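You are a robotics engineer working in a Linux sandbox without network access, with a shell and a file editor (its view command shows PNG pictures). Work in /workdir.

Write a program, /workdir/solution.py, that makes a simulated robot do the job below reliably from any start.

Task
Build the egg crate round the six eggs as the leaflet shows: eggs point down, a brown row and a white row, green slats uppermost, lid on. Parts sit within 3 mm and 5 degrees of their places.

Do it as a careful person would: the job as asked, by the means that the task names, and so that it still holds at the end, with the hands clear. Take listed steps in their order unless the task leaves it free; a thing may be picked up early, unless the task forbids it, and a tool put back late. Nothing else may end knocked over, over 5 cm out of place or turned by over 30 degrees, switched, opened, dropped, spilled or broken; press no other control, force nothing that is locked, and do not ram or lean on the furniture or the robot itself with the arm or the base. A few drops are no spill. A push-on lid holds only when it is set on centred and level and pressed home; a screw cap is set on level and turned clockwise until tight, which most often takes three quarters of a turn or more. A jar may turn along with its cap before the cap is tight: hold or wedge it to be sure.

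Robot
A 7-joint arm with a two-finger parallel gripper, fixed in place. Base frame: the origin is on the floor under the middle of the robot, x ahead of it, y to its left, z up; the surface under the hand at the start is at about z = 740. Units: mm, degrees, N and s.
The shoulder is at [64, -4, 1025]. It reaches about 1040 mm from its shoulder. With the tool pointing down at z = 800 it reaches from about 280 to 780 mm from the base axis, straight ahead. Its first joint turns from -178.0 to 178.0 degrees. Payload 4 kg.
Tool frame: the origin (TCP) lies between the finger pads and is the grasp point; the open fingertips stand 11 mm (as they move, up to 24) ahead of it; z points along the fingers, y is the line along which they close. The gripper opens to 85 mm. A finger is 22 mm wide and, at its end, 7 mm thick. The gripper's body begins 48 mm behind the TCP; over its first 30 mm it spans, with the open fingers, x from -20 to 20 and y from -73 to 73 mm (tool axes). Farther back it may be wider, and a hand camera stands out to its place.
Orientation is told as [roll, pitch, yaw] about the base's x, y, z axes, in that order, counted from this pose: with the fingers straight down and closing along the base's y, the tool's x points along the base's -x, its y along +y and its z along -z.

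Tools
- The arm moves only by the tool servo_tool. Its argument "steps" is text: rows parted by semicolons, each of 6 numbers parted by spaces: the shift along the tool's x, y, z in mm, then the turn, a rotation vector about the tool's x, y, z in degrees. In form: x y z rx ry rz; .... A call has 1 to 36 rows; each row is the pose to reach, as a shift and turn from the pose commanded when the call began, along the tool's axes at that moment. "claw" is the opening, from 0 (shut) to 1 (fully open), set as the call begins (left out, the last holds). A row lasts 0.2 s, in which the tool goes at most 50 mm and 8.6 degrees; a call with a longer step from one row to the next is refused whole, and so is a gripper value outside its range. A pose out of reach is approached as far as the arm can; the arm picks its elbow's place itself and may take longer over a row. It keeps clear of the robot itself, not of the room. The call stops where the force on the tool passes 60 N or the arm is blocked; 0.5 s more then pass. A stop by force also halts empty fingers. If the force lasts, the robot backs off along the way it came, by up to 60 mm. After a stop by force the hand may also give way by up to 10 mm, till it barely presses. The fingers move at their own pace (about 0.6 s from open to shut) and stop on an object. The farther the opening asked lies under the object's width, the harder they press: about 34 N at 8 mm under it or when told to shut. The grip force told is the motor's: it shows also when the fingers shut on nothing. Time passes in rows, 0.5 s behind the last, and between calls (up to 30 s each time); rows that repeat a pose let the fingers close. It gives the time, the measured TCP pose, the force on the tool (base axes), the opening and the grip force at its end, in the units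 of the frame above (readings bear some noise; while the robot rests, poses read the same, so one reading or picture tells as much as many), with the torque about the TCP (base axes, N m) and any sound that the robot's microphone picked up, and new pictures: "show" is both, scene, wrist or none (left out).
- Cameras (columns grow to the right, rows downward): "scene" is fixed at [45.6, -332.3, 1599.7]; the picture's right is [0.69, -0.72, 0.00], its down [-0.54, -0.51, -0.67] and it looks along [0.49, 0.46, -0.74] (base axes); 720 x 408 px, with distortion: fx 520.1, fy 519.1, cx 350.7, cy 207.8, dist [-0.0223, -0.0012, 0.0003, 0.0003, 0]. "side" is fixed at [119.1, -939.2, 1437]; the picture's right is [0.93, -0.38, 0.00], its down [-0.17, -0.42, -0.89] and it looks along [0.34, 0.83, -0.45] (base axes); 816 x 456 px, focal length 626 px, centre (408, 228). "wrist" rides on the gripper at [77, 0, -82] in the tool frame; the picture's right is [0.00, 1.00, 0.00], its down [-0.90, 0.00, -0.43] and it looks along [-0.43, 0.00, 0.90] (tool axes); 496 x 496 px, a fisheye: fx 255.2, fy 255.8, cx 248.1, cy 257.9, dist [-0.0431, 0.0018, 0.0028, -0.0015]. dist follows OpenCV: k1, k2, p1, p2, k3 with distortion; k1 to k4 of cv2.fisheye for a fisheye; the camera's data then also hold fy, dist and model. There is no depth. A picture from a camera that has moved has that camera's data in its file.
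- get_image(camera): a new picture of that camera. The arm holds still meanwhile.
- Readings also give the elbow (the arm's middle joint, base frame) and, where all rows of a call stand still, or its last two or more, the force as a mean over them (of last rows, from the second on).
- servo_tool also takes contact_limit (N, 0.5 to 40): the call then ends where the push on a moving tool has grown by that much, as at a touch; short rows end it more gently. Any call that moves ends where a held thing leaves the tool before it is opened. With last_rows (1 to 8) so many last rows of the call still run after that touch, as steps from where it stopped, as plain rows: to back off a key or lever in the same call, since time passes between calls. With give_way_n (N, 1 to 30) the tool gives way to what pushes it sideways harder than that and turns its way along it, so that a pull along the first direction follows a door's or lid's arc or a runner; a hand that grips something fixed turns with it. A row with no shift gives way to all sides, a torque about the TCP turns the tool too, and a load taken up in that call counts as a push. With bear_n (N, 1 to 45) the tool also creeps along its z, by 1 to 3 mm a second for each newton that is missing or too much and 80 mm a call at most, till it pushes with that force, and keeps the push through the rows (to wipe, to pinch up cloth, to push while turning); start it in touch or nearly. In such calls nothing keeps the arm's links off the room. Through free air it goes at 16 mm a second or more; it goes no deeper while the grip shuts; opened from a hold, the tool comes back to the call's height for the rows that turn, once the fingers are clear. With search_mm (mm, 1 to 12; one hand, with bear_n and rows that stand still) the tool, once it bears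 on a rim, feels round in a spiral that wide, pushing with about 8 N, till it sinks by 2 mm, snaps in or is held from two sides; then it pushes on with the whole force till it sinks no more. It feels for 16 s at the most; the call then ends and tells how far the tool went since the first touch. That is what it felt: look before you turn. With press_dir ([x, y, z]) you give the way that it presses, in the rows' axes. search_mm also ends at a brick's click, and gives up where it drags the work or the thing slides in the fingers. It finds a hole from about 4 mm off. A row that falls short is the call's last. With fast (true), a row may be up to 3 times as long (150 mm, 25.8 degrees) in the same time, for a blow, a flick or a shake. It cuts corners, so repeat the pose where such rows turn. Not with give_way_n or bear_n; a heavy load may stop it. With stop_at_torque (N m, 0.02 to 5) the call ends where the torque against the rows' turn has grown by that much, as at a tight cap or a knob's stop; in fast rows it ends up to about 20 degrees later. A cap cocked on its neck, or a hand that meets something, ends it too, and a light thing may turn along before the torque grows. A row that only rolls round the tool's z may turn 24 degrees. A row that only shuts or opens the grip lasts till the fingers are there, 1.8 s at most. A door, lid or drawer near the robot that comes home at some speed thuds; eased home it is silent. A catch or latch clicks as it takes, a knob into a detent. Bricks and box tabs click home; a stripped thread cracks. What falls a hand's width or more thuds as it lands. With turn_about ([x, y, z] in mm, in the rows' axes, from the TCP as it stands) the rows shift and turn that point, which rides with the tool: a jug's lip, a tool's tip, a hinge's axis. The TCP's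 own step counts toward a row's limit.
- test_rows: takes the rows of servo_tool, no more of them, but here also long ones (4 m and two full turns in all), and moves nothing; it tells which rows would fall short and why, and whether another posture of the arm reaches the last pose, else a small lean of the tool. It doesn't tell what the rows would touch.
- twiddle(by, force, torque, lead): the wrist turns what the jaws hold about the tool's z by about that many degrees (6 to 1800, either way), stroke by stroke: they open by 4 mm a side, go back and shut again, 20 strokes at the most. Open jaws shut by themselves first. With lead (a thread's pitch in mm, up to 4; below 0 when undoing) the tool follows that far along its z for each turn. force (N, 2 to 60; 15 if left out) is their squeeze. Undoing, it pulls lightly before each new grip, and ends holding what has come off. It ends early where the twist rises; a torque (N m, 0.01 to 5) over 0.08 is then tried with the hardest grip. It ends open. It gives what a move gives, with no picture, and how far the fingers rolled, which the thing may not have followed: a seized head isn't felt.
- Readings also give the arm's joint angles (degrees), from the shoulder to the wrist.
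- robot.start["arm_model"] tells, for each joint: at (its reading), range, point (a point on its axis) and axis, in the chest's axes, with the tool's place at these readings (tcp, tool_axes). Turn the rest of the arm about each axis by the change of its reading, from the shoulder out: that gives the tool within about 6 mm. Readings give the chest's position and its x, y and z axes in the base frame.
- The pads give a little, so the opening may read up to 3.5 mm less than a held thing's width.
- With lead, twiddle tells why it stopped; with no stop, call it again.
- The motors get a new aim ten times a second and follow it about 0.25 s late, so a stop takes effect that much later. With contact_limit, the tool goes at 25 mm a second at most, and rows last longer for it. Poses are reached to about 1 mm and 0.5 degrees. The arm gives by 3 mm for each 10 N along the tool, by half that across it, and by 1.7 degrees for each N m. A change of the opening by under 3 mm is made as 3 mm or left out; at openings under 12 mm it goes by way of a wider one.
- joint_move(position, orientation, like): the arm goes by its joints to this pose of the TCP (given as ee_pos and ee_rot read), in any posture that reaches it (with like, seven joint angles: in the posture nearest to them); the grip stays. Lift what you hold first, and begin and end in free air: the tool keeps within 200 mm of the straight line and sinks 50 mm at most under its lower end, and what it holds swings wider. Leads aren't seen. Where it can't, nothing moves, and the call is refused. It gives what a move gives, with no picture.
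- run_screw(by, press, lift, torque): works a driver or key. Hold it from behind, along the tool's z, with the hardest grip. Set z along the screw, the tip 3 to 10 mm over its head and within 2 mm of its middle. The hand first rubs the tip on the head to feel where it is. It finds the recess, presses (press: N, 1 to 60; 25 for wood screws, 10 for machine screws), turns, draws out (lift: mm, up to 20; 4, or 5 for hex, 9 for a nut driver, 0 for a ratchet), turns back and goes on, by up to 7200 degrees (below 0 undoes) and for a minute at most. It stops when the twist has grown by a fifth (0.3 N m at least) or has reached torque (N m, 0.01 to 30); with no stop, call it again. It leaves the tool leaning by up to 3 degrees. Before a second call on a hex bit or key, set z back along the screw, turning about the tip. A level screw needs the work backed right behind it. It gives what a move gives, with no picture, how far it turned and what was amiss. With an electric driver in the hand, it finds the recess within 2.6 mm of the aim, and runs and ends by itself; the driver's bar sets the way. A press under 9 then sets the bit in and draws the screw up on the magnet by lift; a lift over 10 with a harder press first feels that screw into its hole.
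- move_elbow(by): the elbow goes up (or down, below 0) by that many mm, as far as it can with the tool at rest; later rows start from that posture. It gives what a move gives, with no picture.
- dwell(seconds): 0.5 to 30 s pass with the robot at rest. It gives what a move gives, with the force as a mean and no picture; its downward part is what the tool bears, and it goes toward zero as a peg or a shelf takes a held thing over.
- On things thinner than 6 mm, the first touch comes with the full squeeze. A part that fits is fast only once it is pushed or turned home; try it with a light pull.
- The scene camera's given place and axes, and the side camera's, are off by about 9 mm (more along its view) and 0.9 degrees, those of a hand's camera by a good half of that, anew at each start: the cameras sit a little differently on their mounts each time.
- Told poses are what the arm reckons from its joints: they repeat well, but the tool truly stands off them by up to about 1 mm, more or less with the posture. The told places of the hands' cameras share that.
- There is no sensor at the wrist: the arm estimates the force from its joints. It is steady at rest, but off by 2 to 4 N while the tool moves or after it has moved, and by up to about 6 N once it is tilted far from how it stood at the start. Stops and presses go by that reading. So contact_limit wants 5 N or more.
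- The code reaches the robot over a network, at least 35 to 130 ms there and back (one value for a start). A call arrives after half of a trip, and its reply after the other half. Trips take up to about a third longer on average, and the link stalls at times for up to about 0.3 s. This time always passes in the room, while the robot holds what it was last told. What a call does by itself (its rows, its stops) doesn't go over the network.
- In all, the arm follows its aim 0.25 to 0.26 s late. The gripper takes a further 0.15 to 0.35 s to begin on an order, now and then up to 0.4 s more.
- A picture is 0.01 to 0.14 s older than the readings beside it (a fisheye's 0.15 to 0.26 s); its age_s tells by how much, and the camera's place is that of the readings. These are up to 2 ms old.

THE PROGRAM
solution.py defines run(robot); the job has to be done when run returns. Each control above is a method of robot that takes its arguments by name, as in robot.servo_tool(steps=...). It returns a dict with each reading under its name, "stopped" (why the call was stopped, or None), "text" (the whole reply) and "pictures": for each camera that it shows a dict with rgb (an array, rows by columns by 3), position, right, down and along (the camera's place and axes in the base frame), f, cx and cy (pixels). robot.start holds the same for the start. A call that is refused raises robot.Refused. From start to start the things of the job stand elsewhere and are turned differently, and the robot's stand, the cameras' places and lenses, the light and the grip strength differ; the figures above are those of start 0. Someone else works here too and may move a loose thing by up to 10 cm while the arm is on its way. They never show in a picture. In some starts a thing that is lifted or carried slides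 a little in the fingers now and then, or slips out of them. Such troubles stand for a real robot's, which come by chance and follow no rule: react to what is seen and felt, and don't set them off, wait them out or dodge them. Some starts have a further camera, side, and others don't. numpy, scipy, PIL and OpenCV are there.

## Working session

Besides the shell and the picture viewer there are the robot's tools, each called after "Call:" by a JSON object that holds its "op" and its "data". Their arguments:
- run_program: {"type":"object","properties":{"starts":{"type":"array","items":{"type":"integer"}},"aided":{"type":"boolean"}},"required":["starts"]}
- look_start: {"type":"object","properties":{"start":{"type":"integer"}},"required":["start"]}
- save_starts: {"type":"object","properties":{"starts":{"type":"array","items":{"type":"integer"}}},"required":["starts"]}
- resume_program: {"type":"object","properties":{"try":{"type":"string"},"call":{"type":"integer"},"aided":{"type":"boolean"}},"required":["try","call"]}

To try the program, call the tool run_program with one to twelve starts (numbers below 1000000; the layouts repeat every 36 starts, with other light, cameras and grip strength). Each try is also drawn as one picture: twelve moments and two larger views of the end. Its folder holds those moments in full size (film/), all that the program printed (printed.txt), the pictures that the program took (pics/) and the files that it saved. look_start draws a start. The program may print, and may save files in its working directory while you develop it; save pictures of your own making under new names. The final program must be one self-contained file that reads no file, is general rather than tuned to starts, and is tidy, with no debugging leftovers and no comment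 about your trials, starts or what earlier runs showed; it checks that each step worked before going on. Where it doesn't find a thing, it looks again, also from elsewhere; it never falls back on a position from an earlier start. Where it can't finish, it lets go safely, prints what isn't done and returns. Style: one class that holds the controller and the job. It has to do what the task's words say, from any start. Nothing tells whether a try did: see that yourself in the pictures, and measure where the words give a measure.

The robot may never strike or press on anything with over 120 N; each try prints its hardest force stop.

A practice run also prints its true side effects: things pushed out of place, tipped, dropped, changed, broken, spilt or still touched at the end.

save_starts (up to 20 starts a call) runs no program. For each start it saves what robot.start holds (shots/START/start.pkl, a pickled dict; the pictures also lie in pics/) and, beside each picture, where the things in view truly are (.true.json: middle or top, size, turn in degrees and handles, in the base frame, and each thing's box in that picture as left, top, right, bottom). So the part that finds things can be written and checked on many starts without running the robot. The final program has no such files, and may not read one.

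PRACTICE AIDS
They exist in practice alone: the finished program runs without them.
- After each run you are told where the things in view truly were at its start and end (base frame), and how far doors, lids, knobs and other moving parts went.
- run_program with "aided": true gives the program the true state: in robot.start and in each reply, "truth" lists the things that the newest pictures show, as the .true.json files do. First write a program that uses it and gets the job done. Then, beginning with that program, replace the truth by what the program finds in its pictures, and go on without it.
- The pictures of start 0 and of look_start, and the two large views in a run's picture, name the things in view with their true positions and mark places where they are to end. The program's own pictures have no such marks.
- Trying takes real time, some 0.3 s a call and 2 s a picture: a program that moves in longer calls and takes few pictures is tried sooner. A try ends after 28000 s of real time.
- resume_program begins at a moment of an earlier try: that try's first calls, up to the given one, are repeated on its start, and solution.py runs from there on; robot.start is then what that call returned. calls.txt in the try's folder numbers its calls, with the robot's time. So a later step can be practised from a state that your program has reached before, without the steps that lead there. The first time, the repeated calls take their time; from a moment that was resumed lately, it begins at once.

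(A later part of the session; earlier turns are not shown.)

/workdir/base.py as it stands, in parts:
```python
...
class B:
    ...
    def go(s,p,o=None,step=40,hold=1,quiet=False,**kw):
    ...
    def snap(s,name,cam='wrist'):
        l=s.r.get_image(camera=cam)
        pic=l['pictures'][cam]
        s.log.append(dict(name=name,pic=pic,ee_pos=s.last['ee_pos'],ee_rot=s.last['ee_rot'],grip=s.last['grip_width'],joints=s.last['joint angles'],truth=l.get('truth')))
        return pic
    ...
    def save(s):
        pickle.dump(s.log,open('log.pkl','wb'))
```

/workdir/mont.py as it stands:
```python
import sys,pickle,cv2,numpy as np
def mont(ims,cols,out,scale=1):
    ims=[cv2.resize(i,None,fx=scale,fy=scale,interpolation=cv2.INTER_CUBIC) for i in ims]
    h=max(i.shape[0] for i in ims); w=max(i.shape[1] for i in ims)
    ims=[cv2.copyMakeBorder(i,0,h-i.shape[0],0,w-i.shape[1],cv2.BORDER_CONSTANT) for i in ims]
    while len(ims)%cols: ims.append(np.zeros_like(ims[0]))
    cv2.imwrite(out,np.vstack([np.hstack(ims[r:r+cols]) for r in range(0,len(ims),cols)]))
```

View /workdir/v/m.png

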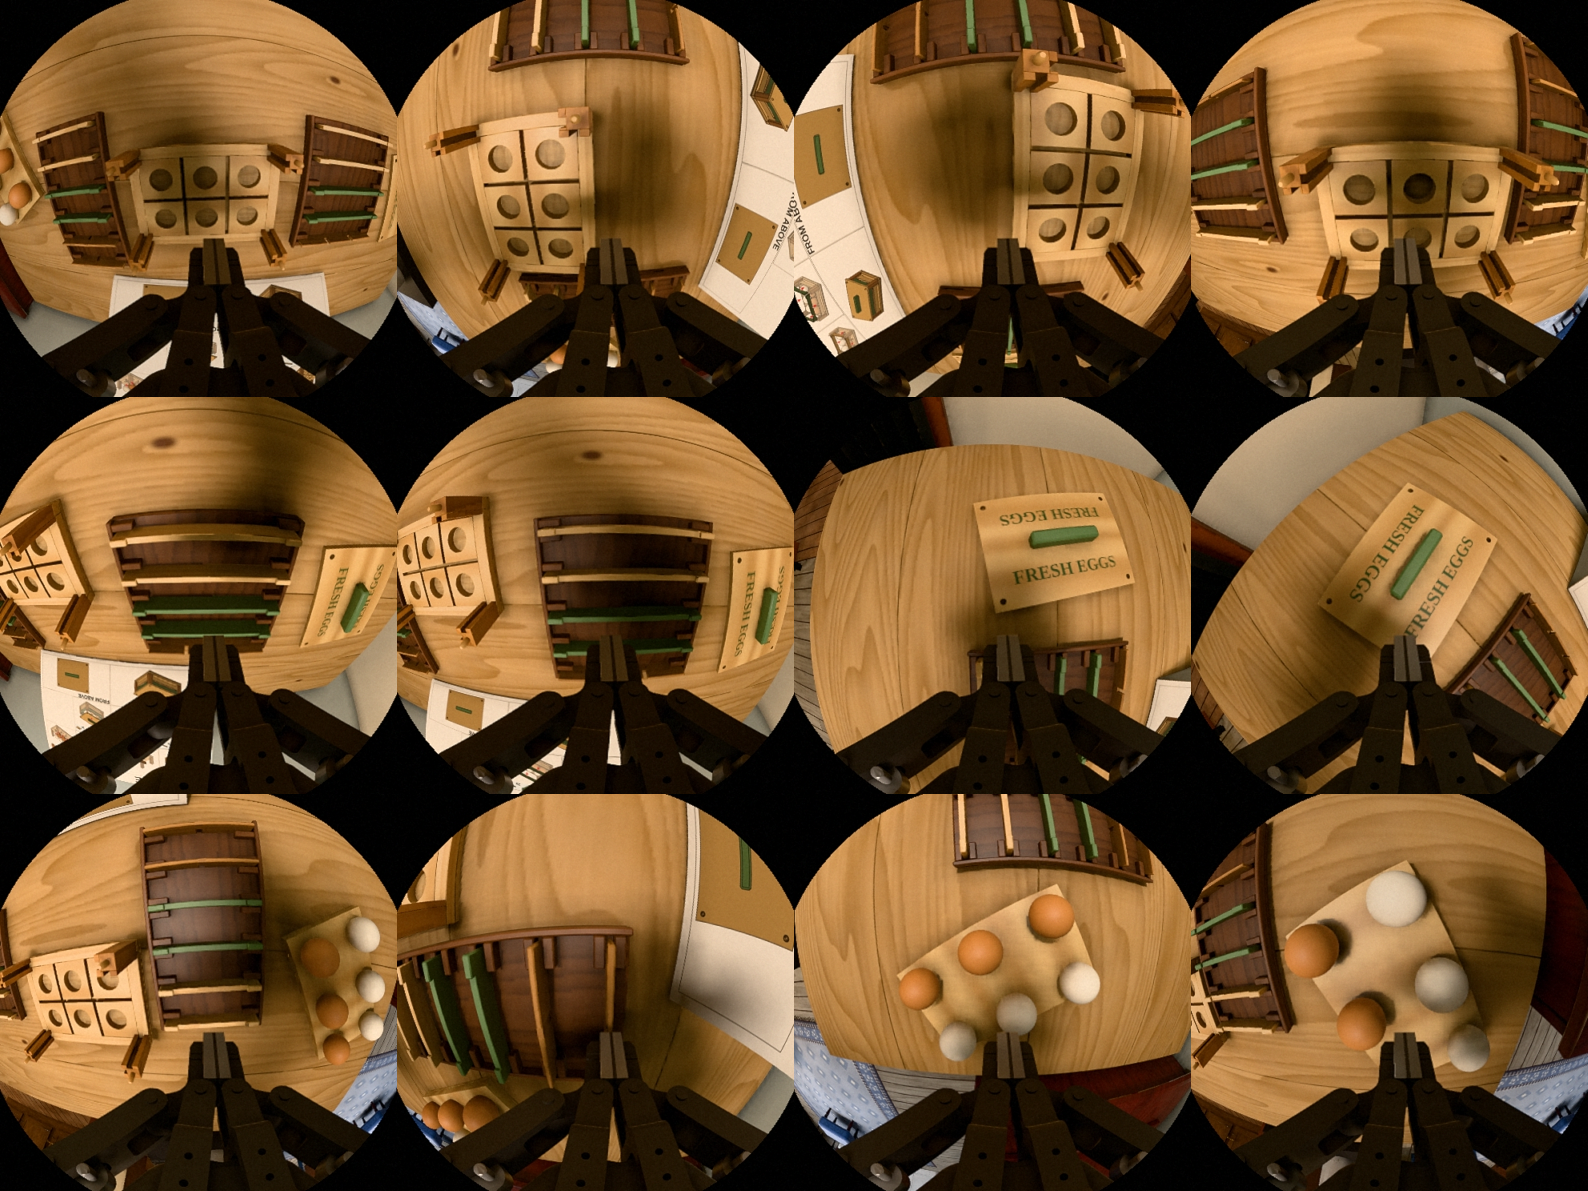

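```bash
cd /workdir; python3 -c "
import pickle,numpy as np,cv2
from mont import mont
L=pickle.load(open('runs/005_start0/log.pkl','rb'))
p=L[3]['pic']; print({k:v for k,v in p.items() if k!='rgb'}, L[3]['ee_pos'],L[3]['ee_rot'])
mont([L[i]['pic']['rgb'][20:400,20:480,::-1] for i in [9,21,25,34]],2,'v/m.png',1.9)
"
```

```text
{'position': array([650.3, 313.8, 962.9]), 'right': array([ 1.    ,  0.002 , -0.0034]), 'down': array([ 0.0033, -0.903 ,  0.4296]), 'along': array([-0.0022, -0.4297, -0.903 ]), 'f': 255.2, 'cx': 248.1, 'cy': 257.9, 'fy': 255.8, 'dist': array([-0.0431,  0.0018,  0.0028, -0.0015]), 'model': 'fisheye', 'age_s': 0.181} [650.2, 237.1, 879.7] [-0.2, 0.1, -89.8]
```

View /workdir/v/m.png

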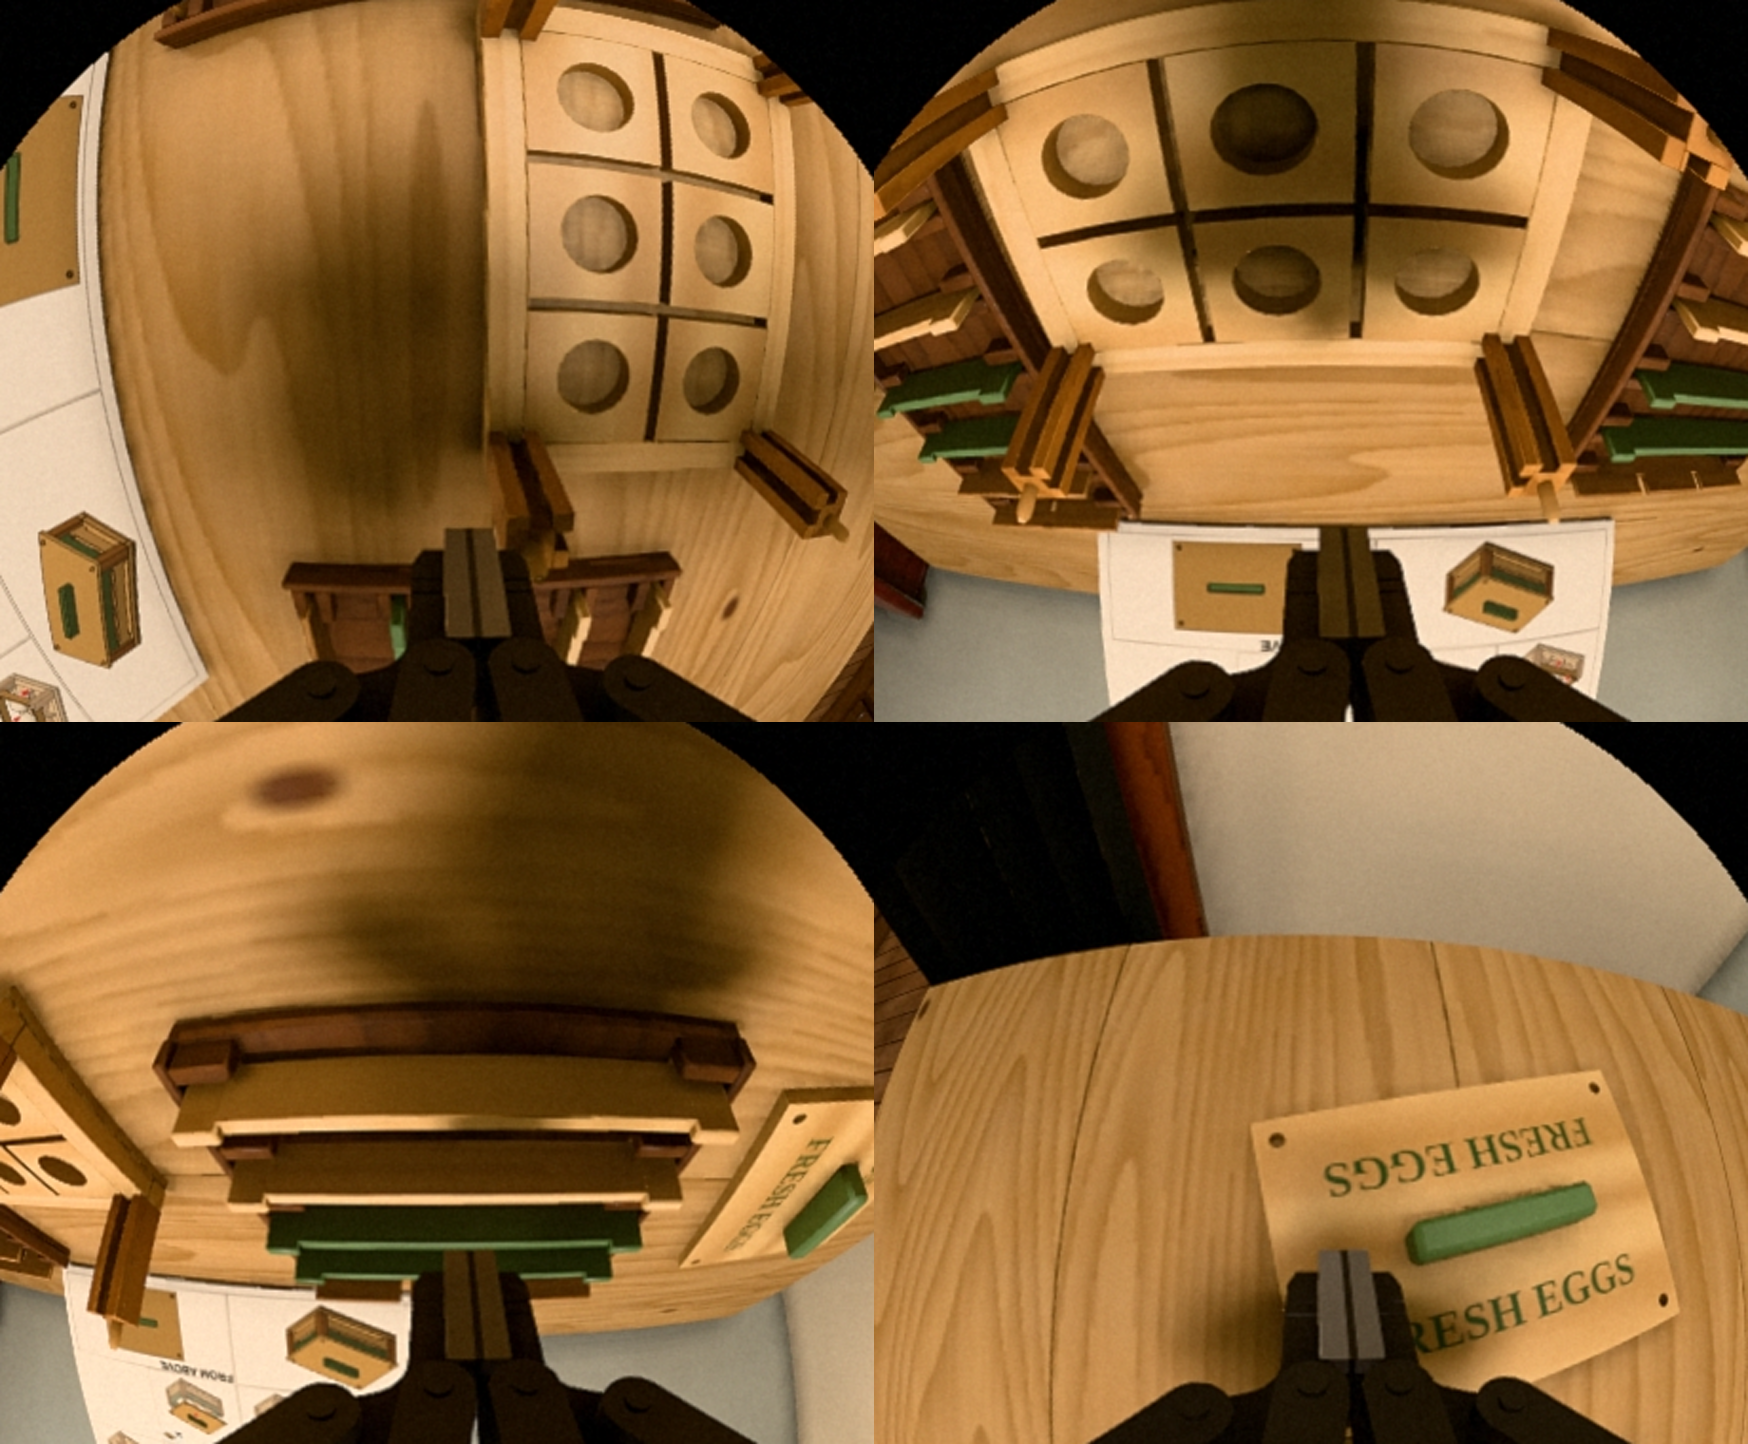

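```bash
cd /workdir; cat base.py > solution.py; cat >> solution.py <<'E'
def run(robot):
    b=B(robot)
    o=[-180,20,0]
    for y in (560,230,-100):
        b.go([476,y,997],o,hold=1,quiet=True,claw=0.0); b.snap('o')
    b.save()
E
python3 - <<'E'
import pickle,numpy as np
D=pickle.load(open('/workdir/runs/006_start0/D.pkl','rb'))
print(type(D),len(D)); print(D[0] if isinstance(D,list) else list(D)[:5])
E
sed -n '/def run/,$p' runs/006_start0/solution.py
```

```text
<class 'list'> 135
(0, array([420., 237., 860.]), [419.9, 237.4, 860.0], [-0.1, 0.1, -89.9], [42.3, 29.7, 13.1, 105.5, -9.2, 45.8, 65.6], [-1.4, -0.9, 0.9])
def run(robot):
    b=B(robot); D=[]
    p=np.array([420,237,860.])
    b.go(p,[-90,0,0],hold=2,claw=0)
    def rec(tag):
        l=b.last; D.append((tag,b.p.copy(),l['ee_pos'],l['ee_rot'],l['joint angles'],l['ft_force']))
    for ax in range(3):
        for k in list(range(0,30))+list(range(30,0,-2)):
            q=p.copy(); q[ax]+=0.15*k; b.go(q,hold=0,quiet=True); rec(ax)
    b.go(p+[5,5,5],hold=0)
    for k in range(4):
        b.last=robot.dwell(seconds=1); print(b.last['ee_pos'],b.last['ee_rot'],b.last['ft_force'],b.last['joint angles'])
    pickle.dump(D,open('D.pkl','wb'))
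    b.go([420,237,775],hold=1)
    l=b.go([420,237,755],step=2,hold=0,contact_limit=6); print(l['text'])
    for k in range(3):
        l=robot.servo_tool(steps='0 0 0 0 0 0;0 0 0 0 0 0'); print(l['ee_pos'],l['ft_force'])
    l=robot.servo_tool(steps='0 0 -10 0 0 0;0 0 -10 0 0 0'); print(l['ee_pos'],l['ft_force']); b.last=l; b.sync()
    for z in np.arange(767,760,-0.7): b.go([420,237,z],[-90,0,0],hold=2)
    b.go([420,237,800],hold=2)
    for w in (85,60,43,30,16,12,9,6,4,10,0):
        b.go([420,237,800],hold=5,claw=w/85); b.snap('w%d'%w)
    b.save()
```

Call:
{"op": "run_program", "data": {"starts": [1,2,3,4,5,6]}}

```text
start 1: the program ran to its end; ended at 12 s after 7 calls; force stops 0; side effects: none; picture: runs/007_start1/film.png
truly, at the start (base frame, mm): egg crate frame middle [610.0, 238.0, 786.0], turned -96.0 degrees; long slat middle [575.0, 456.0, 763.0], turned -83.0 degrees; short slat middle [505.0, 52.0, 763.0], turned -98.0 degrees; long slat middle [618.0, 461.0, 763.0], turned -83.0 degrees; short slat middle [549.0, 46.0, 763.0], turned -98.0 degrees; long slat middle [662.0, 466.0, 763.0], turned -83.0 degrees; short slat middle [592.0, 40.0, 763.0], turned -98.0 degrees; long slat middle [706.0, 472.0, 763.0], turned -83.0 degrees; short slat middle [636.0, 35.0, 763.0], turned -98.0 degrees; long divider middle [749.0, 477.0, 762.0], turned -83.0 degrees; cross divider middle [679.0, 29.0, 762.0], turned -98.0 degrees; cross divider middle [723.0, 23.0, 762.0], turned -98.0 degrees; brown egg middle [611.0, -119.0, 776.0], turned -85.0 degrees; brown egg middle [687.0, -113.0, 776.0], turned -85.0 degrees; brown egg middle [762.0, -107.0, 776.0], turned -85.0 degrees; white egg middle [617.0, -195.0, 776.0], turned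 -85.0 degrees
truly, at the end (base frame, mm): egg crate frame middle [610.0, 238.0, 786.0], turned -96.0 degrees; long slat middle [575.0, 456.0, 763.0], turned -83.0 degrees; short slat middle [505.0, 52.0, 763.0], turned -98.0 degrees; long slat middle [618.0, 461.0, 763.0], turned -83.0 degrees; short slat middle [549.0, 46.0, 763.0], turned -98.0 degrees; long slat middle [662.0, 466.0, 763.0], turned -83.0 degrees; short slat middle [592.0, 40.0, 763.0], turned -98.0 degrees; long slat middle [706.0, 472.0, 763.0], turned -83.0 degrees; short slat middle [636.0, 35.0, 763.0], turned -98.0 degrees; long divider middle [749.0, 477.0, 762.0], turned -83.0 degrees; cross divider middle [679.0, 29.0, 762.0], turned -98.0 degrees; cross divider middle [723.0, 23.0, 762.0], turned -98.0 degrees; brown egg middle [611.0, -119.0, 776.0], turned -85.0 degrees; brown egg middle [687.0, -113.0, 776.0], turned -85.0 degrees; brown egg middle [762.0, -107.0, 776.0], turned -85.0 degrees; white egg middle [617.0, -195.0, 776.0], turned -85.0 degrees

start 2: the program ran to its end; ended at 12 s after 7 calls; force stops 0; side effects: none; picture: runs/007_start2/film.png
truly, at the start (base frame, mm): egg crate frame middle [652.0, 232.0, 786.0], turned -98.0 degrees; long slat middle [519.0, 455.0, 763.0], turned -85.0 degrees; short slat middle [540.0, 45.0, 763.0], turned -90.0 degrees; long slat middle [563.0, 459.0, 763.0], turned -85.0 degrees; short slat middle [584.0, 45.0, 763.0], turned -90.0 degrees; long slat middle [606.0, 463.0, 763.0], turned -85.0 degrees; short slat middle [628.0, 45.0, 763.0], turned -90.0 degrees; long slat middle [650.0, 467.0, 763.0], turned -85.0 degrees; short slat middle [672.0, 45.0, 763.0], turned -90.0 degrees; long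 divider middle [694.0, 471.0, 762.0], turned -85.0 degrees; cross divider middle [716.0, 45.0, 762.0], turned -90.0 degrees; cross divider middle [760.0, 45.0, 762.0], turned -90.0 degrees; brown egg middle [675.0, -69.0, 776.0], turned -108.0 degrees; brown egg middle [748.0, -92.0, 776.0], turned -108.0 degrees; brown egg middle [820.0, -115.0, 776.0], turned -108.0 degrees; white egg middle [652.0, -141.0, 776.0], turned -108.0 degrees
truly, at the end (base frame, mm): egg crate frame middle [652.0, 232.0, 786.0], turned -98.0 degrees; long slat middle [519.0, 455.0, 763.0], turned -85.0 degrees; short slat middle [540.0, 45.0, 763.0], turned -90.0 degrees; long slat middle [563.0, 459.0, 763.0], turned -85.0 degrees; short slat middle [584.0, 45.0, 763.0], turned -90.0 degrees; long slat middle [606.0, 463.0, 763.0], turned -85.0 degrees; short slat middle [628.0, 45.0, 763.0], turned -90.0 degrees; long slat middle [650.0, 467.0, 763.0], turned -85.0 degrees; short slat middle [672.0, 45.0, 763.0], turned -90.0 degrees; long divider middle [694.0, 471.0, 762.0], turned -85.0 degrees; cross divider middle [716.0, 45.0, 762.0], turned -90.0 degrees; cross divider middle [760.0, 45.0, 762.0], turned -90.0 degrees; brown egg middle [675.0, -69.0, 776.0], turned -108.0 degrees; brown egg middle [748.0, -92.0, 776.0], turned -108.0 degrees; brown egg middle [820.0, -115.0, 776.0], turned -108.0 degrees; white egg middle [652.0, -141.0, 776.0], turned -108.0 degrees

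start 3: the program ran to its end; ended at 13 s after 7 calls; force stops 0; side effects: none; picture: runs/007_start3/film.png
truly, at the start (base frame, mm): egg crate frame middle [655.0, 249.0, 786.0], turned -115.0 degrees; long slat middle [478.0, 475.0, 763.0], turned -89.0 degrees; short slat middle [508.0, 43.0, 763.0], turned -92.0 degrees; long slat middle [522.0, 476.0, 763.0], turned -89.0 degrees; short slat middle [552.0, 41.0, 763.0], turned -92.0 degrees; long slat middle [566.0, 477.0, 763.0], turned -89.0 degrees; short slat middle [596.0, 39.0, 763.0], turned -92.0 degrees; long slat middle [610.0, 478.0, 763.0], turned -89.0 degrees; short slat middle [640.0, 38.0, 763.0], turned -92.0 degrees; long divider middle [654.0, 479.0, 762.0], turned -89.0 degrees; cross divider middle [684.0, 36.0, 762.0], turned -92.0 degrees; cross divider middle [728.0, 34.0, 762.0], turned -92.0 degrees; brown egg middle [642.0, -107.0, 776.0], turned -81.0 degrees; brown egg middle [717.0, -95.0, 776.0], turned -81.0 degrees; brown egg middle [792.0, -83.0, 776.0], turned -81.0 degrees; white egg middle [654.0, -182.0, 776.0], turned -81.0 degrees
truly, at the end (base frame, mm): egg crate frame middle [655.0, 249.0, 786.0], turned -115.0 degrees; long slat middle [478.0, 475.0, 763.0], turned -89.0 degrees; short slat middle [508.0, 43.0, 763.0], turned -92.0 degrees; long slat middle [522.0, 476.0, 763.0], turned -89.0 degrees; short slat middle [552.0, 41.0, 763.0], turned -92.0 degrees; long slat middle [566.0, 477.0, 763.0], turned -89.0 degrees; short slat middle [596.0, 39.0, 763.0], turned -92.0 degrees; long slat middle [610.0, 478.0, 763.0], turned -89.0 degrees; short slat middle [640.0, 38.0, 763.0], turned -92.0 degrees; long divider middle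 [654.0, 479.0, 762.0], turned -89.0 degrees; cross divider middle [684.0, 36.0, 762.0], turned -92.0 degrees; cross divider middle [728.0, 34.0, 762.0], turned -92.0 degrees; brown egg middle [642.0, -107.0, 776.0], turned -81.0 degrees; brown egg middle [717.0, -95.0, 776.0], turned -81.0 degrees; brown egg middle [792.0, -83.0, 776.0], turned -81.0 degrees; white egg middle [654.0, -182.0, 776.0], turned -81.0 degrees

start 4: the program ran to its end; ended at 11 s after 7 calls; force stops 0; side effects: none; picture: runs/007_start4/film.png
truly, at the start (base frame, mm): egg crate frame middle [639.0, 242.0, 786.0], turned -90.0 degrees; long slat middle [486.0, 478.0, 763.0], turned -94.0 degrees; short slat middle [562.0, 24.0, 763.0], turned -88.0 degrees; long slat middle [530.0, 475.0, 763.0], turned -94.0 degrees; short slat middle [606.0, 25.0, 763.0], turned -88.0 degrees; long slat middle [573.0, 471.0, 763.0], turned -94.0 degrees; short slat middle [650.0, 26.0, 763.0], turned -88.0 degrees; long slat middle [617.0, 468.0, 763.0], turned -94.0 degrees; short slat middle [694.0, 27.0, 763.0], turned -88.0 degrees; long divider middle [661.0, 465.0, 762.0], turned -94.0 degrees; cross divider middle [738.0, 29.0, 762.0], turned -88.0 degrees; cross divider middle [782.0, 30.0, 762.0], turned -88.0 degrees; brown egg middle [508.0, -141.0, 776.0], turned -74.0 degrees; brown egg middle [581.0, -120.0, 776.0], turned -74.0 degrees; brown egg middle [654.0, -99.0, 776.0], turned -74.0 degrees; white egg middle [529.0, -214.0, 776.0], turned -74.0 degrees
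truly, at the end (base frame, mm): egg crate frame middle [639.0, 242.0, 786.0], turned -90.0 degrees; long slat middle [486.0, 478.0, 763.0], turned -94.0 degrees; short slat middle [562.0, 24.0, 763.0], turned -88.0 degrees; long slat middle [530.0, 475.0, 763.0], turned -94.0 degrees; short slat middle [606.0, 25.0, 763.0], turned -88.0 degrees; long slat middle [573.0, 471.0, 763.0], turned -94.0 degrees; short slat middle [650.0, 26.0, 763.0], turned -88.0 degrees; long slat middle [617.0, 468.0, 763.0], turned -94.0 degrees; short slat middle [694.0, 27.0, 763.0], turned -88.0 degrees; long divider middle [661.0, 465.0, 762.0], turned -94.0 degrees; cross divider middle [738.0, 29.0, 762.0], turned -88.0 degrees; cross divider middle [782.0, 30.0, 762.0], turned -88.0 degrees; brown egg middle [508.0, -141.0, 776.0], turned -74.0 degrees; brown egg middle [581.0, -120.0, 776.0], turned -74.0 degrees; brown egg middle [654.0, -99.0, 776.0], turned -74.0 degrees; white egg middle [529.0, -214.0, 776.0], turned -74.0 degrees

start 5: the program ran to its end; ended at 12 s after 7 calls; force stops 0; side effects: none; picture: runs/007_start5/film.png
truly, at the start (base frame, mm): egg crate frame middle [606.0, 230.0, 786.0], turned -97.0 degrees; long slat middle [490.0, 474.0, 763.0], turned -89.0 degrees; short slat middle [540.0, 45.0, 763.0], turned -90.0 degrees; long slat middle [534.0, 475.0, 763.0], turned -89.0 degrees; short slat middle [584.0, 45.0, 763.0], turned -90.0 degrees; long slat middle [578.0, 476.0, 763.0], turned -89.0 degrees; short slat middle [628.0, 45.0, 763.0], turned -90.0 degrees; long slat middle [622.0, 477.0, 763.0], turned -89.0 degrees; short slat middle [672.0, 45.0, 763.0], turned -90.0 degrees; long divider middle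 [666.0, 478.0, 762.0], turned -89.0 degrees; cross divider middle [716.0, 45.0, 762.0], turned -90.0 degrees; cross divider middle [760.0, 45.0, 762.0], turned -90.0 degrees; brown egg middle [452.0, -68.0, 776.0], turned -105.0 degrees; brown egg middle [525.0, -88.0, 776.0], turned -105.0 degrees; brown egg middle [598.0, -107.0, 776.0], turned -105.0 degrees; white egg middle [432.0, -141.0, 776.0], turned -105.0 degrees
truly, at the end (base frame, mm): egg crate frame middle [606.0, 230.0, 786.0], turned -97.0 degrees; long slat middle [490.0, 474.0, 763.0], turned -89.0 degrees; short slat middle [540.0, 45.0, 763.0], turned -90.0 degrees; long slat middle [534.0, 475.0, 763.0], turned -89.0 degrees; short slat middle [584.0, 45.0, 763.0], turned -90.0 degrees; long slat middle [578.0, 476.0, 763.0], turned -89.0 degrees; short slat middle [628.0, 45.0, 763.0], turned -90.0 degrees; long slat middle [622.0, 477.0, 763.0], turned -89.0 degrees; short slat middle [672.0, 45.0, 763.0], turned -90.0 degrees; long divider middle [666.0, 478.0, 762.0], turned -89.0 degrees; cross divider middle [716.0, 45.0, 762.0], turned -90.0 degrees; cross divider middle [760.0, 45.0, 762.0], turned -90.0 degrees; brown egg middle [452.0, -68.0, 776.0], turned -105.0 degrees; brown egg middle [525.0, -88.0, 776.0], turned -105.0 degrees; brown egg middle [598.0, -107.0, 776.0], turned -105.0 degrees; white egg middle [432.0, -141.0, 776.0], turned -105.0 degrees

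start 6: the program ran to its end; ended at 12 s after 7 calls; force stops 0; side effects: none; picture: runs/007_start6/film.png
truly, at the start (base frame, mm): egg crate frame middle [665.0, 231.0, 786.0], turned -99.0 degrees; long slat middle [434.0, 455.0, 763.0], turned -85.0 degrees; short slat middle [500.0, 22.0, 763.0], turned -86.0 degrees; long slat middle [478.0, 459.0, 763.0], turned -85.0 degrees; short slat middle [544.0, 26.0, 763.0], turned -86.0 degrees; long slat middle [521.0, 463.0, 763.0], turned -85.0 degrees; short slat middle [588.0, 29.0, 763.0], turned -86.0 degrees; long slat middle [565.0, 466.0, 763.0], turned -85.0 degrees; short slat middle [632.0, 32.0, 763.0], turned -86.0 degrees; long divider middle [609.0, 470.0, 762.0], turned -85.0 degrees; cross divider middle [676.0, 36.0, 762.0], turned -86.0 degrees; cross divider middle [720.0, 39.0, 762.0], turned -86.0 degrees; brown egg middle [555.0, -137.0, 776.0], turned -81.0 degrees; brown egg middle [630.0, -125.0, 776.0], turned -81.0 degrees; brown egg middle [705.0, -112.0, 776.0], turned -81.0 degrees; white egg middle [567.0, -212.0, 776.0], turned -81.0 degrees
truly, at the end (base frame, mm): egg crate frame middle [665.0, 231.0, 786.0], turned -99.0 degrees; long slat middle [434.0, 455.0, 763.0], turned -85.0 degrees; short slat middle [500.0, 22.0, 763.0], turned -86.0 degrees; long slat middle [478.0, 459.0, 763.0], turned -85.0 degrees; short slat middle [544.0, 26.0, 763.0], turned -86.0 degrees; long slat middle [521.0, 463.0, 763.0], turned -85.0 degrees; short slat middle [588.0, 29.0, 763.0], turned -86.0 degrees; long slat middle [565.0, 466.0, 763.0], turned -85.0 degrees; short slat middle [632.0, 32.0, 763.0], turned -86.0 degrees; long divider middle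 [609.0, 470.0, 762.0], turned -85.0 degrees; cross divider middle [676.0, 36.0, 762.0], turned -86.0 degrees; cross divider middle [720.0, 39.0, 762.0], turned -86.0 degrees; brown egg middle [555.0, -137.0, 776.0], turned -81.0 degrees; brown egg middle [630.0, -125.0, 776.0], turned -81.0 degrees; brown egg middle [705.0, -112.0, 776.0], turned -81.0 degrees; white egg middle [567.0, -212.0, 776.0], turned -81.0 degrees
```

```bash
cd /workdir; python3 -c "
import pickle,numpy as np,cv2
from mont import mont
ims=[]
for s in (1,2,3,5):
  L=pickle.load(open(f'runs/007_start{s}/log.pkl','rb')); ims+=[l['pic']['rgb'][:400,:,::-1] for l in L]
mont(ims,3,'v/m.png',1)
"; ls runs/007_start1/pics; cat runs/007_start1/pics/*1*wrist.json | head -30
python3 - <<'E'
import pickle,numpy as np
D=pickle.load(open('/workdir/runs/006_start0/D.pkl','rb'))
for d in D[90:135:1]: print(d[0],np.round(d[1][2],2),np.round(np.array(d[2])-[420,237,860],1),d[3],d[4])
E
```

```text
000_scene.json
000_scene.png
000_side.json
000_side.png
000_wrist.json
000_wrist.png
004_wrist.json
004_wrist.png
006_wrist.json
006_wrist.png
009_wrist.json
009_wrist.png
2 860.0 [-1.4 -1.3  0.1] [-0.1, 0.1, -89.9] [42.1, 29.5, 12.9, 105.8, -9.0, 45.7, 65.5]
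2 860.15 [-1.4 -1.3  0.2] [-0.1, 0.1, -89.9] [42.1, 29.5, 12.9, 105.8, -9.0, 45.7, 65.5]
2 860.3 [-1.4 -1.3  0.2] [-0.1, 0.1, -89.9] [42.1, 29.5, 12.9, 105.8, -9.0, 45.7, 65.5]
2 860.45 [-1.4 -1.3  0.2] [-0.1, 0.1, -89.9] [42.1, 29.5, 12.9, 105.8, -9.0, 45.7, 65.5]
2 860.6 [-1.4 -1.3  0.2] [-0.1, 0.1, -89.9] [42.1, 29.5, 12.9, 105.8, -9.0, 45.7, 65.5]
2 860.75 [-1.4 -1.3  0.2] [-0.1, 0.1, -89.9] [42.1, 29.5, 12.9, 105.8, -9.0, 45.7, 65.5]
2 860.9 [-1.4 -1.3  0.2] [-0.1, 0.1, -89.9] [42.1, 29.5, 12.9, 105.8, -9.0, 45.7, 65.5]
2 861.05 [-1.4 -1.3  0.2] [-0.1, 0.1, -89.9] [42.1, 29.5, 12.9, 105.8, -9.0, 45.7, 65.5]
2 861.2 [-1.3 -1.2  1.3] [-0.1, 0.1, -89.9] [42.1, 29.4, 12.9, 105.8, -9.0, 45.8, 65.5]
2 861.35 [-1.3 -1.2  1.2] [-0.1, 0.1, -89.9] [42.1, 29.4, 12.9, 105.8, -9.0, 45.8, 65.5]
2 861.5 [-1.3 -1.2  1.2] [-0.1, 0.1, -89.9] [42.1, 29.4, 12.9, 105.8, -9.0, 45.8, 65.5]
2 861.65 [-1.3 -1.2  1.2] [-0.1, 0.1, -89.9] [42.1, 29.4, 12.9, 105.8, -9.0, 45.8, 65.5]
2 861.8 [-1.3 -1.2  1.2] [-0.1, 0.1, -89.9] [42.1, 29.4, 12.9, 105.8, -9.0, 45.8, 65.5]
2 861.95 [-1.3 -1.2  1.2] [-0.1, 0.1, -89.9] [42.1, 29.4, 12.9, 105.8, -9.0, 45.8, 65.5]
2 862.1 [-1.3 -1.2  1.2] [-0.1, 0.1, -89.9] [42.1, 29.4, 12.9, 105.8, -9.0, 45.8, 65.5]
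2 862.25 [-1.3 -1.2  1.2] [-0.1, 0.1, -89.9] [42.1, 29.4, 12.9, 105.8, -9.0, 45.8, 65.5]
2 862.4 [-1.3 -1.2  1.2] [-0.1, 0.1, -89.9] [42.1, 29.4, 12.9, 105.8, -9.0, 45.8, 65.5]
2 862.55 [-1.3 -1.2  1.2] [-0.1, 0.1, -89.9] [42.1, 29.4, 12.9, 105.8, -9.0, 45.8, 65.5]
2 862.7 [-1.2 -1.1  2.3] [-0.1, 0.1, -89.9] [42.1, 29.3, 12.9, 105.7, -8.9, 46.0, 65.4]
2 862.85 [-1.3 -1.1  2.2] [-0.1, 0.1, -89.9] [42.1, 29.3, 12.9, 105.7, -8.9, 46.0, 65.4]
2 863.0 [-1.2 -1.1  2.2] [-0.1, 0.1, -89.9] [42.1, 29.3, 12.9, 105.7, -8.9, 46.0, 65.4]
2 863.15 [-1.2 -1.1  2.2] [-0.1, 0.1, -89.9] [42.1, 29.3, 12.9, 105.7, -8.9, 46.0, 65.4]
2 863.3 [-1.2 -1.1  2.2] [-0.1, 0.1, -89.9] [42.1, 29.3, 12.9, 105.7, -8.9, 46.0, 65.4]
2 863.45 [-1.3 -1.1  2.2] [-0.1, 0.1, -89.9] [42.1, 29.3, 12.9, 105.7, -8.9, 46.0, 65.4]
2 863.6 [-1.2 -1.1  2.2] [-0.1, 0.1, -89.9] [42.1, 29.3, 12.9, 105.7, -8.9, 46.0, 65.4]
2 863.75 [-1.3 -1.1  2.2] [-0.1, 0.1, -89.9] [42.1, 29.3, 12.9, 105.7, -8.9, 46.0, 65.4]
2 863.9 [-1.2 -1.1  2.2] [-0.1, 0.1, -89.9] [42.1, 29.3, 12.9, 105.7, -8.9, 46.0, 65.4]
2 864.05 [-1.2 -1.1  2.2] [-0.1, 0.1, -89.9] [42.1, 29.3, 12.9, 105.7, -8.9, 46.0, 65.4]
2 864.2 [-1.2 -1.3  3.3] [-0.1, 0.1, -89.9] [42.1, 29.2, 12.9, 105.6, -8.9, 46.1, 65.4]
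2 864.35 [-1.2 -1.3  3.2] [-0.1, 0.1, -89.9] [42.1, 29.2, 12.9, 105.6, -8.9, 46.1, 65.4]
2 864.5 [-1.3 -1.3  3.2] [-0.1, 0.1, -89.9] [42.1, 29.2, 12.9, 105.6, -8.9, 46.1, 65.4]
2 864.2 [-1.3 -1.3  3.2] [-0.1, 0.1, -89.9] [42.1, 29.2, 12.9, 105.6, -8.9, 46.1, 65.4]
2 863.9 [-1.5 -1.1  1.8] [-0.1, 0.1, -89.9] [42.1, 29.3, 12.9, 105.7, -8.9, 46.0, 65.4]
2 863.6 [-1.5 -1.1  1.9] [-0.1, 0.1, -89.9] [42.1, 29.3, 12.9, 105.7, -8.9, 46.0, 65.4]
2 863.3 [-1.5 -1.1  1.9] [-0.1, 0.1, -89.9] [42.1, 29.3, 12.9, 105.7, -8.9, 46.0, 65.4]
2 863.0 [-1.3 -1.3  1. ] [-0.1, 0.1, -89.9] [42.1, 29.4, 12.8, 105.8, -8.9, 45.8, 65.4]
2 862.7 [-1.3 -1.3  1. ] [-0.1, 0.1, -89.9] [42.1, 29.4, 12.8, 105.8, -8.9, 45.8, 65.4]
2 862.4 [-1.3 -1.3  1. ] [-0.1, 0.1, -89.9] [42.1, 29.4, 12.8, 105.8, -8.9, 45.8, 65.4]
2 862.1 [-1.3 -1.3  1. ] [-0.1, 0.1, -89.9] [42.1, 29.4, 12.8, 105.8, -8.9, 45.8, 65.4]
2 861.8 [-1.4 -1.  -0.1] [-0.1, 0.1, -89.9] [42.1, 29.5, 12.8, 105.8, -9.0, 45.7, 65.5]
2 861.5 [-1.3 -1.   0. ] [-0.1, 0.1, -89.9] [42.1, 29.5, 12.8, 105.8, -9.0, 45.7, 65.5]
2 861.2 [-1.3 -1.   0. ] [-0.1, 0.1, -89.9] [42.1, 29.5, 12.8, 105.8, -9.0, 45.7, 65.5]
2 860.9 [-1.5 -1.1 -1. ] [-0.1, 0.1, -89.9] [42.0, 29.6, 12.8, 105.9, -9.0, 45.5, 65.5]
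2 860.6 [-1.5 -1.1 -0.9] [-0.1, 0.1, -89.9] [42.0, 29.6, 12.8, 105.9, -9.0, 45.5, 65.5]
2 860.3 [-1.5 -1.1 -0.9] [-0.1, 0.1, -89.9] [42.0, 29.6, 12.8, 105.9, -9.0, 45.5, 65.5]cat: 'runs/007_start1/pics/*1*wrist.json': No such file or directory
```

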